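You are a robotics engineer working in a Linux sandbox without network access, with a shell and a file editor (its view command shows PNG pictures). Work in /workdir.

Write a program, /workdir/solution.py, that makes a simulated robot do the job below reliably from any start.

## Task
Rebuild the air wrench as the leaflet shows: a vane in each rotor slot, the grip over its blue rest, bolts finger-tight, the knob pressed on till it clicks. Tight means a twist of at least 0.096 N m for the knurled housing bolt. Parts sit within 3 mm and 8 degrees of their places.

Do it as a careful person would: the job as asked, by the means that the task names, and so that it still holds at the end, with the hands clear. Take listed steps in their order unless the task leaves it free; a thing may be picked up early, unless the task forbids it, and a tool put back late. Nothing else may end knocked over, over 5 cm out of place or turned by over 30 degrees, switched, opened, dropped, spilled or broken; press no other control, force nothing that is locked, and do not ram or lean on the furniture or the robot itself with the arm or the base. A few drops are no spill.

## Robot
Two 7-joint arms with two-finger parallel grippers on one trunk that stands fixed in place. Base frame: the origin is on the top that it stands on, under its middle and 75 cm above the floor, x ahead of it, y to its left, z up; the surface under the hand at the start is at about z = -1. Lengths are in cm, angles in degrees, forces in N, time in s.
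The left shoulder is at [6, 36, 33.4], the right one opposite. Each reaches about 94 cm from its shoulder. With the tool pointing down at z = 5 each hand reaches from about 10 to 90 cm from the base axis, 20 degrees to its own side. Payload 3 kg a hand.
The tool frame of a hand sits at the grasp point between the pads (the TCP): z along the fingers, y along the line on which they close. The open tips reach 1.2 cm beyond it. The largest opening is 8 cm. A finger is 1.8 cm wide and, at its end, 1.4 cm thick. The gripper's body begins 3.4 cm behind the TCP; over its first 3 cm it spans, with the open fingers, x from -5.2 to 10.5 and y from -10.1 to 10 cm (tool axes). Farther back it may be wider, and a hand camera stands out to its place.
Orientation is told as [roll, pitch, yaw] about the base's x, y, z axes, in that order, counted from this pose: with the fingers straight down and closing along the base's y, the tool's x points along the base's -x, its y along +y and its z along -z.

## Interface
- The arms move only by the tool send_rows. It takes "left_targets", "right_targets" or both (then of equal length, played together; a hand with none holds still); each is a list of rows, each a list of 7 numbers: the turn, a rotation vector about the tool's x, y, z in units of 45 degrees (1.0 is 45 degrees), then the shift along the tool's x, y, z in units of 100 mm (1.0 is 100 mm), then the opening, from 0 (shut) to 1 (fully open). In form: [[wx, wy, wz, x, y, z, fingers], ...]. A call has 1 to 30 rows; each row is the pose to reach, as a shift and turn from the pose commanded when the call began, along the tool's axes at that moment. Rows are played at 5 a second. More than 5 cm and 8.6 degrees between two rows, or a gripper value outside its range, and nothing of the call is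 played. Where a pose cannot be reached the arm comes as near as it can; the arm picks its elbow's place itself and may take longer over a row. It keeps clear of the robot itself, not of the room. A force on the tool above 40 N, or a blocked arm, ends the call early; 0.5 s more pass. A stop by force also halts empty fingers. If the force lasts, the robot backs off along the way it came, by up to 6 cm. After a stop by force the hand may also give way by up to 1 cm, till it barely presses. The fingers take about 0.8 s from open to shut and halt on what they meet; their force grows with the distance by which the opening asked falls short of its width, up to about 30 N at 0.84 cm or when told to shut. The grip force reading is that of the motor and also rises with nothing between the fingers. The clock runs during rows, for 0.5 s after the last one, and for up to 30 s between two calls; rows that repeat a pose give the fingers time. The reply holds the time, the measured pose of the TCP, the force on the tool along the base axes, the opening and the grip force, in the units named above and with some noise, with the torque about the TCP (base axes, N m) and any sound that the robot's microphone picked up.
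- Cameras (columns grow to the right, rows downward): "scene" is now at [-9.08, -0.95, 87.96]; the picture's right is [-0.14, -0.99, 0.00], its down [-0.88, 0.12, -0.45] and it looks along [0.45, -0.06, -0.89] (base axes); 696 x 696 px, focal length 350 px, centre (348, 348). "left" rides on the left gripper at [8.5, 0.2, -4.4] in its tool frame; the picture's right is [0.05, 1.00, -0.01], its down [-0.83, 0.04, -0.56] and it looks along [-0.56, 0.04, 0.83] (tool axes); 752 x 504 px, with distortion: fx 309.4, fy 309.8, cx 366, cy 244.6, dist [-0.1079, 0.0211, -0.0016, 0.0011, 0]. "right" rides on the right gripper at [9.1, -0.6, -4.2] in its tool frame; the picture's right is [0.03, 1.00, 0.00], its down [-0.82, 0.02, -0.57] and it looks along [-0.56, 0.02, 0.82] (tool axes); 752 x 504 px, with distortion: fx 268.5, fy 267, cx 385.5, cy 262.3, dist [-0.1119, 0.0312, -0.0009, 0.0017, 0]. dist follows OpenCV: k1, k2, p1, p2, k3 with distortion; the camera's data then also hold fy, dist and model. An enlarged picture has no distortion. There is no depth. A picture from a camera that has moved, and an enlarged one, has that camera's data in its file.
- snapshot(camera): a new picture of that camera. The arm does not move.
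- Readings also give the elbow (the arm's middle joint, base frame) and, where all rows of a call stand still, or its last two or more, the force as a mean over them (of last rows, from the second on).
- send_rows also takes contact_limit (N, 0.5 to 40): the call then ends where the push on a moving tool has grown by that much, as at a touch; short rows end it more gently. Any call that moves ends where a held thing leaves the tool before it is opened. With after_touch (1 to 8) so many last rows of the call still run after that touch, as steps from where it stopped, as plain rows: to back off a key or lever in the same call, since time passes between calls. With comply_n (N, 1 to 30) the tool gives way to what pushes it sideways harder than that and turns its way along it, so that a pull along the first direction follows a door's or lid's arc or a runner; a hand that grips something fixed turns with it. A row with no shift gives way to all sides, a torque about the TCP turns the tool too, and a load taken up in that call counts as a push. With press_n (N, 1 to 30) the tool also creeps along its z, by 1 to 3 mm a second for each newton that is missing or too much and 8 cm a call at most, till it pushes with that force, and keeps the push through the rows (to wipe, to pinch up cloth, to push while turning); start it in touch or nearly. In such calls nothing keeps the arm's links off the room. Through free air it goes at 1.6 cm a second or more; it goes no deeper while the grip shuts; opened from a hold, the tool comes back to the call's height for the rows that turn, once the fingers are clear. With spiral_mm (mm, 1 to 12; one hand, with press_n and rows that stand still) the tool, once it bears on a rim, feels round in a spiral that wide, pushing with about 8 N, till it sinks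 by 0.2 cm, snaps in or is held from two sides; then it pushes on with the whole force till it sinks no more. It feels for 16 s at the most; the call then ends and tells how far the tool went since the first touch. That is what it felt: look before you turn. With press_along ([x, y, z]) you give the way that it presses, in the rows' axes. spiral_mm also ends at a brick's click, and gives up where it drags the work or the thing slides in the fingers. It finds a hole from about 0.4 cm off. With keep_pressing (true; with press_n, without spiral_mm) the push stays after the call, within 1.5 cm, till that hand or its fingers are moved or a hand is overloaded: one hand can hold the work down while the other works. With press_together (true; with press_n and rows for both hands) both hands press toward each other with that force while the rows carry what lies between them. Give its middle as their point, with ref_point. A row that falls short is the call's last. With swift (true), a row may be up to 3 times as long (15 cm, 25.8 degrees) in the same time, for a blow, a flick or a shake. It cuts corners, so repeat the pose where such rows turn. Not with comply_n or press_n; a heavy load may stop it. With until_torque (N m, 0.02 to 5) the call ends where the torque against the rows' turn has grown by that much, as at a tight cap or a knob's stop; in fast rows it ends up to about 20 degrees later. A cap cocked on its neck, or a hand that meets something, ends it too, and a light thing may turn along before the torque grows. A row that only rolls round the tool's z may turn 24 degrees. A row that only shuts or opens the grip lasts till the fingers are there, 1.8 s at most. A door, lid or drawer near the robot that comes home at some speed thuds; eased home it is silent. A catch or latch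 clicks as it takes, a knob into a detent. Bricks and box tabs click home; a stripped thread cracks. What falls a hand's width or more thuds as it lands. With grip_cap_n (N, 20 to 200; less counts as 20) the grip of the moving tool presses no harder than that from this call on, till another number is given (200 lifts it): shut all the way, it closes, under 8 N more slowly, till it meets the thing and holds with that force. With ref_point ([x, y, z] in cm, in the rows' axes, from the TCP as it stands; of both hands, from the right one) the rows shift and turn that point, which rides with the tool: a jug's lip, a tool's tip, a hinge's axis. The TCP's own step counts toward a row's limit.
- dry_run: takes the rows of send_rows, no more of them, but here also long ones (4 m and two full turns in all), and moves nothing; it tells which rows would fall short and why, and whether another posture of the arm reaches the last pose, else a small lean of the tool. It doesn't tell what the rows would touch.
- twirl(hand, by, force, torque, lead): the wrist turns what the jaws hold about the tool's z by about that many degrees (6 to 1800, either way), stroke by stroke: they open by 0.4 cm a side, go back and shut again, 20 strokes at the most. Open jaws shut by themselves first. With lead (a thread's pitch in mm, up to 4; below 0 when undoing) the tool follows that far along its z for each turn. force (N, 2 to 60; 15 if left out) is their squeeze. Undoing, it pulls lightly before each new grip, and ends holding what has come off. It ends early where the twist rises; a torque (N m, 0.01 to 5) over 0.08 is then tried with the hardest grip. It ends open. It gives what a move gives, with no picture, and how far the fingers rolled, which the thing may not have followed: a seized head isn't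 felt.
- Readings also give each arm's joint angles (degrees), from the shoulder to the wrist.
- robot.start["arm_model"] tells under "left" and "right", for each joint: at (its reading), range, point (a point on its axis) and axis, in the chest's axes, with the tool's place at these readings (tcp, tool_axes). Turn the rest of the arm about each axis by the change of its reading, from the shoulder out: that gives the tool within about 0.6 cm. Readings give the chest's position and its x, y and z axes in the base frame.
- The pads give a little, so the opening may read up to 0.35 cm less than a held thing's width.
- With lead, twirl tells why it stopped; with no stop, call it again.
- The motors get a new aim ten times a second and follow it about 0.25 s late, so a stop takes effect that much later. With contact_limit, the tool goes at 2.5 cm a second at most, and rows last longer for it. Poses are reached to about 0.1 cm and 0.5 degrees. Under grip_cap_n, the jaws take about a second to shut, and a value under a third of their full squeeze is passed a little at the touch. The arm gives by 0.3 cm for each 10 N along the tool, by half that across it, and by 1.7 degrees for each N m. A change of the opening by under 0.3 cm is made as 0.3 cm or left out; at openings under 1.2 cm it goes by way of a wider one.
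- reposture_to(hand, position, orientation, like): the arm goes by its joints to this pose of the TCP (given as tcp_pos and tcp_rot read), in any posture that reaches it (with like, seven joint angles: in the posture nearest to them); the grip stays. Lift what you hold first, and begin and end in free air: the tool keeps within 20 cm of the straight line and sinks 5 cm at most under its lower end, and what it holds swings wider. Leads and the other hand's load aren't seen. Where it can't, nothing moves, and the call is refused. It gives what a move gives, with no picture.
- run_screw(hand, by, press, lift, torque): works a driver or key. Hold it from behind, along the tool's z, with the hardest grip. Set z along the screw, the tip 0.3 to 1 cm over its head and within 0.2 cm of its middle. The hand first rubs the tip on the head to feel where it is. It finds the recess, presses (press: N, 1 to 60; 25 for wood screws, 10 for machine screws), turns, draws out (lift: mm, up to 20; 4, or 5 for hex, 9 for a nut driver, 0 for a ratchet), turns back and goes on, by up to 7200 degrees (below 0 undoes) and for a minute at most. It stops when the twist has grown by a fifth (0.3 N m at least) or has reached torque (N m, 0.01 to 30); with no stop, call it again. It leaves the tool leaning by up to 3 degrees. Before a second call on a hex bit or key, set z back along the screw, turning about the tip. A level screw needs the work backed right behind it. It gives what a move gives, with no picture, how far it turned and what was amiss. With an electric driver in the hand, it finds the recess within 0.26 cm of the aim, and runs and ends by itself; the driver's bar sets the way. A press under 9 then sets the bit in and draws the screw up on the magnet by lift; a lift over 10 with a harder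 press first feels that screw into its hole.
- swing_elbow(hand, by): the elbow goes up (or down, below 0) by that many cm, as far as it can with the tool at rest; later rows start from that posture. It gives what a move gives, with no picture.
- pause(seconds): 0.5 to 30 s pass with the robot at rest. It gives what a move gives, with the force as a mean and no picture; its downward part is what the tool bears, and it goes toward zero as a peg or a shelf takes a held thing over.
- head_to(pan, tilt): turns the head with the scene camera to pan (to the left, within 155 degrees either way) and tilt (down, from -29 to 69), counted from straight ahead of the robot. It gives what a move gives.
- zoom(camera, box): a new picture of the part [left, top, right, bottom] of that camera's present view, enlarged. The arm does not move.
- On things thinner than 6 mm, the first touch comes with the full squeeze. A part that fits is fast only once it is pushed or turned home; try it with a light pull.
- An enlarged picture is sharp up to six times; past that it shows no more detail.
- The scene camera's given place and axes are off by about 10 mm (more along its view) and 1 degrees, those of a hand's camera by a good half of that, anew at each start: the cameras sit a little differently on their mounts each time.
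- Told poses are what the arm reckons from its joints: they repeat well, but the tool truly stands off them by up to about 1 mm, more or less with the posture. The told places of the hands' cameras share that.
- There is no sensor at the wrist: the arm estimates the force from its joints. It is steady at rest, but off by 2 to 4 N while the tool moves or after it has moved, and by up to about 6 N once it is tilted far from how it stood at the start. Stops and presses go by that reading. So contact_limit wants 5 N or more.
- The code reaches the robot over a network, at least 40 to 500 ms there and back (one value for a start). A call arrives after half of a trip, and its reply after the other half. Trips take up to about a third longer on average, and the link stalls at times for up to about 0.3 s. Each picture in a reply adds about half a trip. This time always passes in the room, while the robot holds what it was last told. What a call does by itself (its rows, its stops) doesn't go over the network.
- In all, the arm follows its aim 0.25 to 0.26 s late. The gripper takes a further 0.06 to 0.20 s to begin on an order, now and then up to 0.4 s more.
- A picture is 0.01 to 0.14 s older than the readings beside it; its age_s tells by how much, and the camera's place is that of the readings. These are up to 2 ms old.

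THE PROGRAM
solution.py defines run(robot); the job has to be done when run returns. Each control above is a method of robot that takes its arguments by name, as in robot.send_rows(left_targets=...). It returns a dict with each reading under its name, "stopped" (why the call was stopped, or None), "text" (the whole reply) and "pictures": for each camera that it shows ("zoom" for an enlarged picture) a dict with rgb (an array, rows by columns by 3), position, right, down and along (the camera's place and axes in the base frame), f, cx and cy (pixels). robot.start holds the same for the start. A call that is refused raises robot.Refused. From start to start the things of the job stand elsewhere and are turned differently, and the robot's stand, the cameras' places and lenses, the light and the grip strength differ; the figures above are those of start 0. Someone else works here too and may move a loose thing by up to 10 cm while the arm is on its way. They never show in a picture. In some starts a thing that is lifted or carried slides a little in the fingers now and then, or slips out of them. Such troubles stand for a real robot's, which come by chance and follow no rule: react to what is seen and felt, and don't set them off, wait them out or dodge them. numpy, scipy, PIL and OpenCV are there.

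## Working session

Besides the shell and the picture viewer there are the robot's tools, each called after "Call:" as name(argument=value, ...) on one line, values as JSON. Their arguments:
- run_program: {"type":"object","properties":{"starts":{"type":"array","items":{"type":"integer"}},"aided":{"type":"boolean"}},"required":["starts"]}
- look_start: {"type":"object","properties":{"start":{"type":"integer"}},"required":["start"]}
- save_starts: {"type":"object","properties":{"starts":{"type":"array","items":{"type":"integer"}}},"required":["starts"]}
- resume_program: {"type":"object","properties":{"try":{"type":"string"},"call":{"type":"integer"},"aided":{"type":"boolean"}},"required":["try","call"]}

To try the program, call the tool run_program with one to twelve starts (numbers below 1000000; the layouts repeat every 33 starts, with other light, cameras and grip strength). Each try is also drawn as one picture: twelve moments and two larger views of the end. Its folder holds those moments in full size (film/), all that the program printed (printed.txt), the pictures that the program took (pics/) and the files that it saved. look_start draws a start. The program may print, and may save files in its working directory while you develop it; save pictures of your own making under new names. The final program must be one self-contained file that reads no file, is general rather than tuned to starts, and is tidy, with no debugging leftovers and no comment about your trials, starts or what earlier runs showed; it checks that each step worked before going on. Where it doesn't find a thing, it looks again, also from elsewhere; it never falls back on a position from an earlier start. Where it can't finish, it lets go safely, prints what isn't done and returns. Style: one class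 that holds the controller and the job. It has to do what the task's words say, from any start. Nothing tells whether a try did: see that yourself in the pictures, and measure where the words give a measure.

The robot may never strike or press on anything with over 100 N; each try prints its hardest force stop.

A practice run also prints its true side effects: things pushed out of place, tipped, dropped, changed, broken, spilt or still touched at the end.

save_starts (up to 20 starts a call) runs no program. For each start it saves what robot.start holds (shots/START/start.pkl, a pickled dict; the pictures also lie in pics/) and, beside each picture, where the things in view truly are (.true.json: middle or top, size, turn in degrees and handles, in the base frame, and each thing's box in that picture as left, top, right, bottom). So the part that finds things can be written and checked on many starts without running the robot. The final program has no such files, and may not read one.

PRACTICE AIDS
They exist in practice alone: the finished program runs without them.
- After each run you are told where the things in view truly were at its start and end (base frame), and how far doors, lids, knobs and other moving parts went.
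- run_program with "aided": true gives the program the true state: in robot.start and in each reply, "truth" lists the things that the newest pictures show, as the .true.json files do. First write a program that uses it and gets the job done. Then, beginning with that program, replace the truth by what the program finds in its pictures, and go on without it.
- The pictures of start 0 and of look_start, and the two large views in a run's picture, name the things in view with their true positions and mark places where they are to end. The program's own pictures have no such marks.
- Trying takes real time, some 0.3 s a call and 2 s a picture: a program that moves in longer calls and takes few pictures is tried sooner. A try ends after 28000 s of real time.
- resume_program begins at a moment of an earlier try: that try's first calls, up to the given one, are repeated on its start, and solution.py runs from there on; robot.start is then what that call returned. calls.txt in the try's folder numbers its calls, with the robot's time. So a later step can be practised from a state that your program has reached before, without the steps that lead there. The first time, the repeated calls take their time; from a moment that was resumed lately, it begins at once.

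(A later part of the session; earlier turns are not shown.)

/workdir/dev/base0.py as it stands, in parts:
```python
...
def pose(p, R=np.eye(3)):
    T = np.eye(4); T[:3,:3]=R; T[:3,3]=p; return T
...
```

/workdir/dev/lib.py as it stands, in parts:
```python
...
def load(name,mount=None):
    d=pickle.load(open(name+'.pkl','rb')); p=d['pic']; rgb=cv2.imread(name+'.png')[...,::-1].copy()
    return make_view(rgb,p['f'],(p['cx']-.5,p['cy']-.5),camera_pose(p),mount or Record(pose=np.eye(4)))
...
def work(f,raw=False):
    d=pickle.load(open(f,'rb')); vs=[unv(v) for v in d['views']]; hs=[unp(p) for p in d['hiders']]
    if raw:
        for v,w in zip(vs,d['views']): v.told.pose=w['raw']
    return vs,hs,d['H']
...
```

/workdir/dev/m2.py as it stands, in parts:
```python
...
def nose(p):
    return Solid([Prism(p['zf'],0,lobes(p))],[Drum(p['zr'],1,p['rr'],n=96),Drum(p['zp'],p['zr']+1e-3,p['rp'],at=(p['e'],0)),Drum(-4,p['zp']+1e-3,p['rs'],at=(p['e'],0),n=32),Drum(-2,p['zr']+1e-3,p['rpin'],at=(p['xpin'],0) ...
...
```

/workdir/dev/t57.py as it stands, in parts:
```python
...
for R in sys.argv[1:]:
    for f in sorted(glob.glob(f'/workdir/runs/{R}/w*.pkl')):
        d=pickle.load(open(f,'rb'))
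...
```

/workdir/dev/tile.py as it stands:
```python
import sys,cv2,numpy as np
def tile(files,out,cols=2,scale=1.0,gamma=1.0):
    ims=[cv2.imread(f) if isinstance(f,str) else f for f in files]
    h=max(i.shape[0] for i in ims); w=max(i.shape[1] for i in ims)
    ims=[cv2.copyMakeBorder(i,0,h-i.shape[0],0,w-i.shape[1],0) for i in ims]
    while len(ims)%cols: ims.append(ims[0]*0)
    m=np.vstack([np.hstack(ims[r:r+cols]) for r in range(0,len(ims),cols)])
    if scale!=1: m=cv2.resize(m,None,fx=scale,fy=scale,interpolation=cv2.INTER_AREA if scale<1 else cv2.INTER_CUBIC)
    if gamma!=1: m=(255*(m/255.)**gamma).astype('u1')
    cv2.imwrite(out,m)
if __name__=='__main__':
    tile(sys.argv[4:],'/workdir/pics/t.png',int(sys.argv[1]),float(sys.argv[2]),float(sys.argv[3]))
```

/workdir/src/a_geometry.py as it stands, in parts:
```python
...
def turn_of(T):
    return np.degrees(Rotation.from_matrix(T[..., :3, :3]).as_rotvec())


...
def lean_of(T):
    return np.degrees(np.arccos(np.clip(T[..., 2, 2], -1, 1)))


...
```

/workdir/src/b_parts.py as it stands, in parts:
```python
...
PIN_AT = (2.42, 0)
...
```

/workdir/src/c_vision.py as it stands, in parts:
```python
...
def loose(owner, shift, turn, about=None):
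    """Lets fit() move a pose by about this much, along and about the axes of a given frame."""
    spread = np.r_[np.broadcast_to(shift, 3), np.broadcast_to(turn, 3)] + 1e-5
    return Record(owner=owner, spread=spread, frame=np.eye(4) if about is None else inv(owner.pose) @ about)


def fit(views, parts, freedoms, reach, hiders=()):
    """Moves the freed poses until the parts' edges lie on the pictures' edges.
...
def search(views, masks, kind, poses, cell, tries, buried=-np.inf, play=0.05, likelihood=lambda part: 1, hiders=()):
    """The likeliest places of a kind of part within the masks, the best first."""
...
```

Call:
run_program(starts=[20,22,11,15,17,7])

```text
start 20: the program ran to its end; ended at 1038 s after 574 calls; force stops 0; side effects: none; picture: runs/053_start20/film.png
truly, at the start (base frame, cm): motor bearing middle [29.1, -7.8, 0.3], turned -49.0 degrees; brass front plate middle [14.2, 16.0, 0.3], turned -92.0 degrees; slotted rotor middle [17.8, -38.5, 4.0], turned -135.0 degrees; rotor vane middle [26.7, 5.2, 2.7], turned -6.0 degrees; rotor vane middle [26.4, 1.8, 2.7], turned -6.0 degrees; rotor vane middle [26.0, -1.7, 2.7], turned -6.0 degrees; rotor vane middle [25.6, -5.2, 2.7], turned -6.0 degrees; rotor vane middle [25.3, -8.7, 2.7], turned -6.0 degrees; rotor vane middle [25.4, -14.2, 2.7], turned -9.0 degrees; silver rear plate middle [45.7, 15.2, 0.7], turned 32.0 degrees; motor bearing middle [40.4, 29.4, 0.3], turned 123.0 degrees; teal wrench housing middle [47.6, -45.6, 2.7], turned -107.0 degrees; black back cover middle [47.9, -28.8, 1.2], turned 2.0 degrees; knurled housing bolt middle [23.7, -34.0, 4.8], turned -96.0 degrees; knurled housing bolt middle [23.3, -38.0, 4.8], turned -96.0 degrees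; knurled housing bolt middle [22.9, -41.9, 4.8], turned -96.0 degrees
truly, at the end (base frame, cm): dowel pin middle [36.7, -14.1, 8.2], turned -133.0 degrees; brass front plate middle [37.0, -11.7, 6.1], turned -97.0 degrees; slotted rotor middle [37.0, -11.7, 8.4], turned -95.0 degrees; dark motor cylinder middle [37.0, -11.7, 8.7], turned -96.0 degrees; rotor vane middle [26.7, 5.2, 2.7], turned -6.0 degrees; rotor vane middle [26.4, 1.8, 2.7], turned -6.0 degrees; rotor vane middle [26.0, -1.7, 2.7], turned -6.0 degrees; rotor vane middle [25.6, -5.2, 2.7], turned -6.0 degrees; rotor vane middle [25.3, -8.7, 2.7], turned -6.0 degrees; rotor vane middle [37.7, -13.0, 8.7], turned -65.0 degrees; silver rear plate middle [45.7, 15.2, 0.7], turned 32.0 degrees; motor bearing middle [40.4, 29.4, 0.3], turned 123.0 degrees; teal wrench housing middle [47.6, -45.6, 2.7], turned -107.0 degrees; black back cover middle [47.9, -28.8, 1.2], turned 2.0 degrees; knurled housing bolt middle [23.7, -34.0, 4.8], turned -96.0 degrees; knurled housing bolt middle [23.3, -38.0, 4.8], turned -96.0 degrees

start 22: the program ran to its end; ended at 597 s after 455 calls; force stops 3, the hardest at 323 N; side effects: wrench front plate is still touched; picture: runs/053_start22/film.png
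truly, at the start (base frame, cm): motor bearing middle [23.2, 36.0, 0.2], turned -35.0 degrees; brass front plate middle [49.5, 25.1, 0.2], turned -125.0 degrees; slotted rotor middle [33.8, 18.9, 4.7], turned -142.0 degrees; dark motor cylinder middle [17.7, 7.9, 2.0], turned -119.0 degrees; rotor vane middle [26.8, 26.9, 2.6], turned -5.0 degrees; rotor vane middle [26.5, 23.4, 2.6], turned -5.0 degrees; rotor vane middle [26.2, 19.9, 2.6], turned -5.0 degrees; rotor vane middle [25.8, 16.4, 2.6], turned -5.0 degrees; rotor vane middle [25.5, 12.9, 2.6], turned -5.0 degrees; rotor vane middle [25.1, 7.4, 2.6], turned 9.0 degrees; silver rear plate middle [40.0, 57.0, 0.6], turned -75.0 degrees; motor bearing middle [37.9, 25.1, 0.2], turned 40.0 degrees; teal wrench housing middle [34.1, -15.2, 2.6], turned -79.0 degrees; black back cover middle [5.1, -15.9, 1.1], turned 123.0 degrees; knurled housing bolt middle [24.4, -12.4, 4.7], turned -95.0 degrees; knurled housing bolt middle [24.0, -16.4, 4.7], turned -95.0 degrees
truly, at the end (base frame, cm): motor bearing middle [23.2, 36.0, 0.2], turned -35.0 degrees; dowel pin middle [37.1, 7.4, 8.1], turned -88.0 degrees; brass front plate middle [49.5, 25.2, 5.3], turned -125.0 degrees; slotted rotor middle [33.8, 18.9, 4.7], turned -142.0 degrees; dark motor cylinder middle [17.7, 7.9, 2.0], turned -119.0 degrees; rotor vane middle [26.8, 26.9, 2.6], turned -5.0 degrees; rotor vane middle [26.5, 23.4, 2.6], turned -5.0 degrees; rotor vane middle [26.2, 19.9, 2.6], turned -5.0 degrees; rotor vane middle [25.8, 16.4, 2.6], turned -5.0 degrees; rotor vane middle [25.5, 12.9, 2.6], turned -5.0 degrees; rotor vane middle [25.1, 7.4, 2.6], turned 9.0 degrees; silver rear plate middle [40.0, 57.0, 0.6], turned -75.0 degrees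; motor bearing middle [37.3, 10.1, 5.2], turned 54.0 degrees; teal wrench housing middle [34.1, -15.2, 2.6], turned -79.0 degrees; black back cover middle [5.1, -15.9, 1.1], turned 123.0 degrees; knurled housing bolt middle [24.4, -12.4, 4.7], turned -95.0 degrees
EXC

start 11: the program ran to its end; ended at 702 s after 551 calls; force stops 0; side effects: none; picture: runs/053_start11/film.png
truly, at the start (base frame, cm): motor bearing middle [32.6, 33.7, -0.1], turned -116.0 degrees; brass front plate middle [38.2, 23.0, -0.1], turned -178.0 degrees; slotted rotor middle [29.4, -14.9, 3.5], turned 7.0 degrees; dark motor cylinder middle [48.0, 20.8, 1.7], turned 113.0 degrees; silver rear plate middle [55.9, -25.2, 0.3], turned 114.0 degrees; motor bearing middle [44.4, 35.7, -0.1], turned 109.0 degrees; teal wrench housing middle [40.4, -31.2, 2.2], turned 88.0 degrees; black back cover middle [25.6, 42.6, 0.8], turned 51.0 degrees; knurled housing bolt middle [23.8, -20.4, 4.4], turned -93.0 degrees; knurled housing bolt middle [23.6, -24.4, 4.4], turned -93.0 degrees; knurled housing bolt middle [23.4, -28.4, 4.4], turned -93.0 degrees; red power knob middle [29.8, 24.0, 0.3], turned 95.0 degrees; leaflet middle [65.6, 9.8, 12.8], turned -94.0 degrees
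truly, at the end (base frame, cm): motor bearing middle [35.7, 2.7, 4.9], turned -129.0 degrees; dowel pin middle [35.6, 0.3, 7.8], turned -52.0 degrees; brass front plate middle [35.7, 2.7, 5.7], turned -92.0 degrees; slotted rotor middle [35.8, 2.7, 7.9], turned 88.0 degrees; dark motor cylinder middle [35.7, 2.7, 8.3], turned -93.0 degrees; rotor vane middle [24.4, 19.0, 2.2], turned -3.0 degrees; rotor vane middle [24.0, 8.5, 2.2], turned -3.0 degrees; rotor vane middle [23.8, 5.0, 2.2], turned -3.0 degrees; rotor vane middle [36.4, 1.4, 8.2], turned 120.0 degrees; silver rear plate middle [55.9, -25.2, 0.3], turned 114.0 degrees; motor bearing middle [44.4, 35.7, -0.1], turned 109.0 degrees; teal wrench housing middle [40.4, -31.2, 2.2], turned 88.0 degrees; black back cover middle [25.6, 42.6, 0.8], turned 51.0 degrees; knurled housing bolt middle [23.8, -20.4, 4.4], turned -93.0 degrees; knurled housing bolt middle [23.6, -24.4, 4.4], turned -93.0 degrees; knurled housing bolt middle [23.4, -28.4, 4.4], turned -93.0 degrees

start 15: the program ran to its end; ended at 1698 s after 1232 calls; force stops 0; side effects: none; picture: runs/053_start15/film.png
truly, at the start (base frame, cm): motor bearing middle [26.3, 18.1, -0.5], turned -1.0 degrees; brass front plate middle [30.8, 26.1, -0.5], turned -51.0 degrees; slotted rotor middle [33.5, -22.2, 1.1], turned -111.0 degrees; dark motor cylinder middle [45.3, 4.0, 1.3], turned -100.0 degrees; silver rear plate middle [6.9, 12.4, -0.1], turned -28.0 degrees; motor bearing middle [23.6, 30.4, -0.5], turned 135.0 degrees; teal wrench housing middle [39.3, -20.8, 2.4], turned -75.0 degrees; black back cover middle [45.6, -16.2, 0.4], turned -112.0 degrees; knurled housing bolt middle [26.2, -23.2, 4.0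], turned -86.0 degrees; knurled housing bolt middle [26.5, -27.2, 4.0], turned -86.0 degrees; knurled housing bolt middle [26.8, -31.1, 4.0], turned -86.0 degrees; red power knob middle [46.4, 15.5, -0.1], turned 133.0 degrees; leaflet middle [63.1, 9.1, 13.0], turned -84.0 degrees
truly, at the end (base frame, cm): dowel pin middle [35.5, -1.3, 7.6], turned -48.0 degrees; brass front plate middle [35.3, 1.2, 5.3], turned -85.0 degrees; slotted rotor middle [35.3, 1.2, 7.6], turned 155.0 degrees; dark motor cylinder middle [35.3, 1.1, 7.9], turned -86.0 degrees; rotor vane middle [22.1, 16.0, 1.9], turned 4.0 degrees; rotor vane middle [22.4, 12.5, 1.9], turned 4.0 degrees; rotor vane middle [22.6, 9.0, 1.9], turned 4.0 degrees; rotor vane middle [22.9, 5.5, 1.9], turned 4.0 degrees; rotor vane middle [23.2, 2.0, 1.9], turned 4.0 degrees; rotor vane middle [36.1, 0.0, 7.9], turned 124.0 degrees; silver rear plate middle [6.9, 12.4, -0.1], turned -28.0 degrees; motor bearing middle [23.6, 30.4, -0.5], turned 135.0 degrees; teal wrench housing middle [39.3, -20.8, 2.4], turned -75.0 degrees; black back cover middle [45.6, -16.2, 0.4], turned -112.0 degrees; knurled housing bolt middle [26.2, -23.2, 4.0], turned -86.0 degrees; knurled housing bolt middle [26.5, -27.2, 4.0], turned -86.0 degrees

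start 17: the program ran to its end; ended at 1154 s after 870 calls; force stops 0; side effects: none; picture: runs/053_start17/film.png
truly, at the start (base frame, cm): motor bearing middle [43.0, 6.0, -0.5], turned -92.0 degrees; brass front plate middle [29.3, 46.4, -0.5], turned 32.0 degrees; slotted rotor middle [52.9, -21.0, 3.1], turned -33.0 degrees; dark motor cylinder middle [42.4, 32.5, 1.3], turned 98.0 degrees; silver rear plate middle [15.2, 4.8, -0.1], turned -40.0 degrees; motor bearing middle [27.7, 10.6, -0.5], turned 70.0 degrees; teal wrench housing middle [29.9, -39.0, 1.9], turned 83.0 degrees; black back cover middle [49.7, -32.6, 0.4], turned 108.0 degrees; knurled housing bolt middle [23.2, -22.6, 4.0], turned -94.0 degrees; knurled housing bolt middle [23.0, -26.6, 4.0], turned -94.0 degrees; knurled housing bolt middle [22.7, -30.6, 4.0], turned -94.0 degrees; red power knob middle [16.6, 33.9, -0.1], turned -84.0 degrees; leaflet middle [59.1, 9.3, 12.2], turned -85.0 degrees
truly, at the end (base frame, cm): motor bearing middle [35.7, 0.2, 4.5], turned 173.0 degrees; dowel pin middle [35.5, -2.2, 7.4], turned -50.0 degrees; brass front plate middle [35.7, 0.2, 5.3], turned -95.0 degrees; slotted rotor middle [35.7, 0.2, 7.5], turned 29.0 degrees; dark motor cylinder middle [35.7, 0.2, 7.9], turned -95.0 degrees; rotor vane middle [24.8, 18.8, 1.8], turned -17.0 degrees; rotor vane middle [24.5, 13.2, 1.8], turned -4.0 degrees; rotor vane middle [24.3, 9.8, 1.8], turned -4.0 degrees; rotor vane middle [24.0, 6.3, 1.8], turned -4.0 degrees; rotor vane middle [23.8, 2.8, 1.8], turned -4.0 degrees; rotor vane middle [36.3, -1.1, 7.8], turned 119.0 degrees; silver rear plate middle [15.2, 4.8, -0.1], turned -40.0 degrees; motor bearing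 middle [27.7, 10.6, -0.5], turned 70.0 degrees; teal wrench housing middle [29.9, -39.0, 1.9], turned 83.0 degrees; black back cover middle [49.7, -32.6, 0.4], turned 108.0 degrees; knurled housing bolt middle [23.2, -22.6, 4.0], turned -94.0 degrees

start 7: the program ran to its end; ended at 2642 s after 1915 calls; force stops 1, the hardest at 40 N; side effects: wrench rotor is still touched; picture: runs/053_start7/film.png
truly, at the start (base frame, cm): motor bearing middle [45.0, 12.1, -0.2], turned -85.0 degrees; brass front plate middle [36.5, 18.1, -0.2], turned 70.0 degrees; slotted rotor middle [29.8, -13.5, 1.4], turned 6.0 degrees; dark motor cylinder middle [32.4, 8.1, 1.6], turned -28.0 degrees; rotor vane middle [26.4, -11.7, 2.2], turned 6.0 degrees; silver rear plate middle [26.3, 16.4, 0.2], turned 22.0 degrees; motor bearing middle [13.7, 24.8, -0.2], turned 126.0 degrees; teal wrench housing middle [39.9, -41.3, 2.2], turned -100.0 degrees; black back cover middle [55.8, -30.4, 0.7], turned 68.0 degrees; knurled housing bolt middle [29.6, -33.4, 4.3], turned -84.0 degrees; knurled housing bolt middle [30.1, -37.2, 4.3], turned -84.0 degrees; knurled housing bolt middle [30.6, -41.0, 4.3], turned -84.0 degrees; red power knob middle [28.5, -3.1, 0.2], turned -135.0 degrees; leaflet middle [66.7, -0.2, 13.0], turned -86.0 degrees
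truly, at the end (base frame, cm): motor bearing middle [38.2, -8.7, 4.8], turned -106.0 degrees; dowel pin middle [38.4, -11.2, 7.7], turned -34.0 degrees; brass front plate middle [38.2, -8.2, 5.9], turned -94.0 degrees; slotted rotor middle [38.2, -8.7, 13.8], turned 38.0 degrees; dark motor cylinder middle [32.4, 8.1, 1.6], turned -28.0 degrees; rotor vane middle [24.6, 5.6, 2.2], turned 6.0 degrees; rotor vane middle [24.9, 2.2, 2.2], turned 6.0 degrees; rotor vane middle [25.3, -1.3, 2.2], turned 6.0 degrees; rotor vane middle [25.7, -4.8, 2.2], turned 6.0 degrees; rotor vane middle [26.0, -8.2, 2.2], turned 6.0 degrees; rotor vane middle [26.4, -11.7, 2.2], turned 6.0 degrees; silver rear plate middle [26.3, 16.4, 0.2], turned 22.0 degrees; motor bearing middle [13.7, 24.8, -0.2], turned 126.0 degrees; teal wrench housing middle [39.9, -41.3, 2.2], turned -100.0 degrees; black back cover middle [55.8, -30.4, 0.7], turned 68.0 degrees; knurled housing bolt middle [29.6, -33.4, 4.3], turned -84.0 degrees
EXC
```

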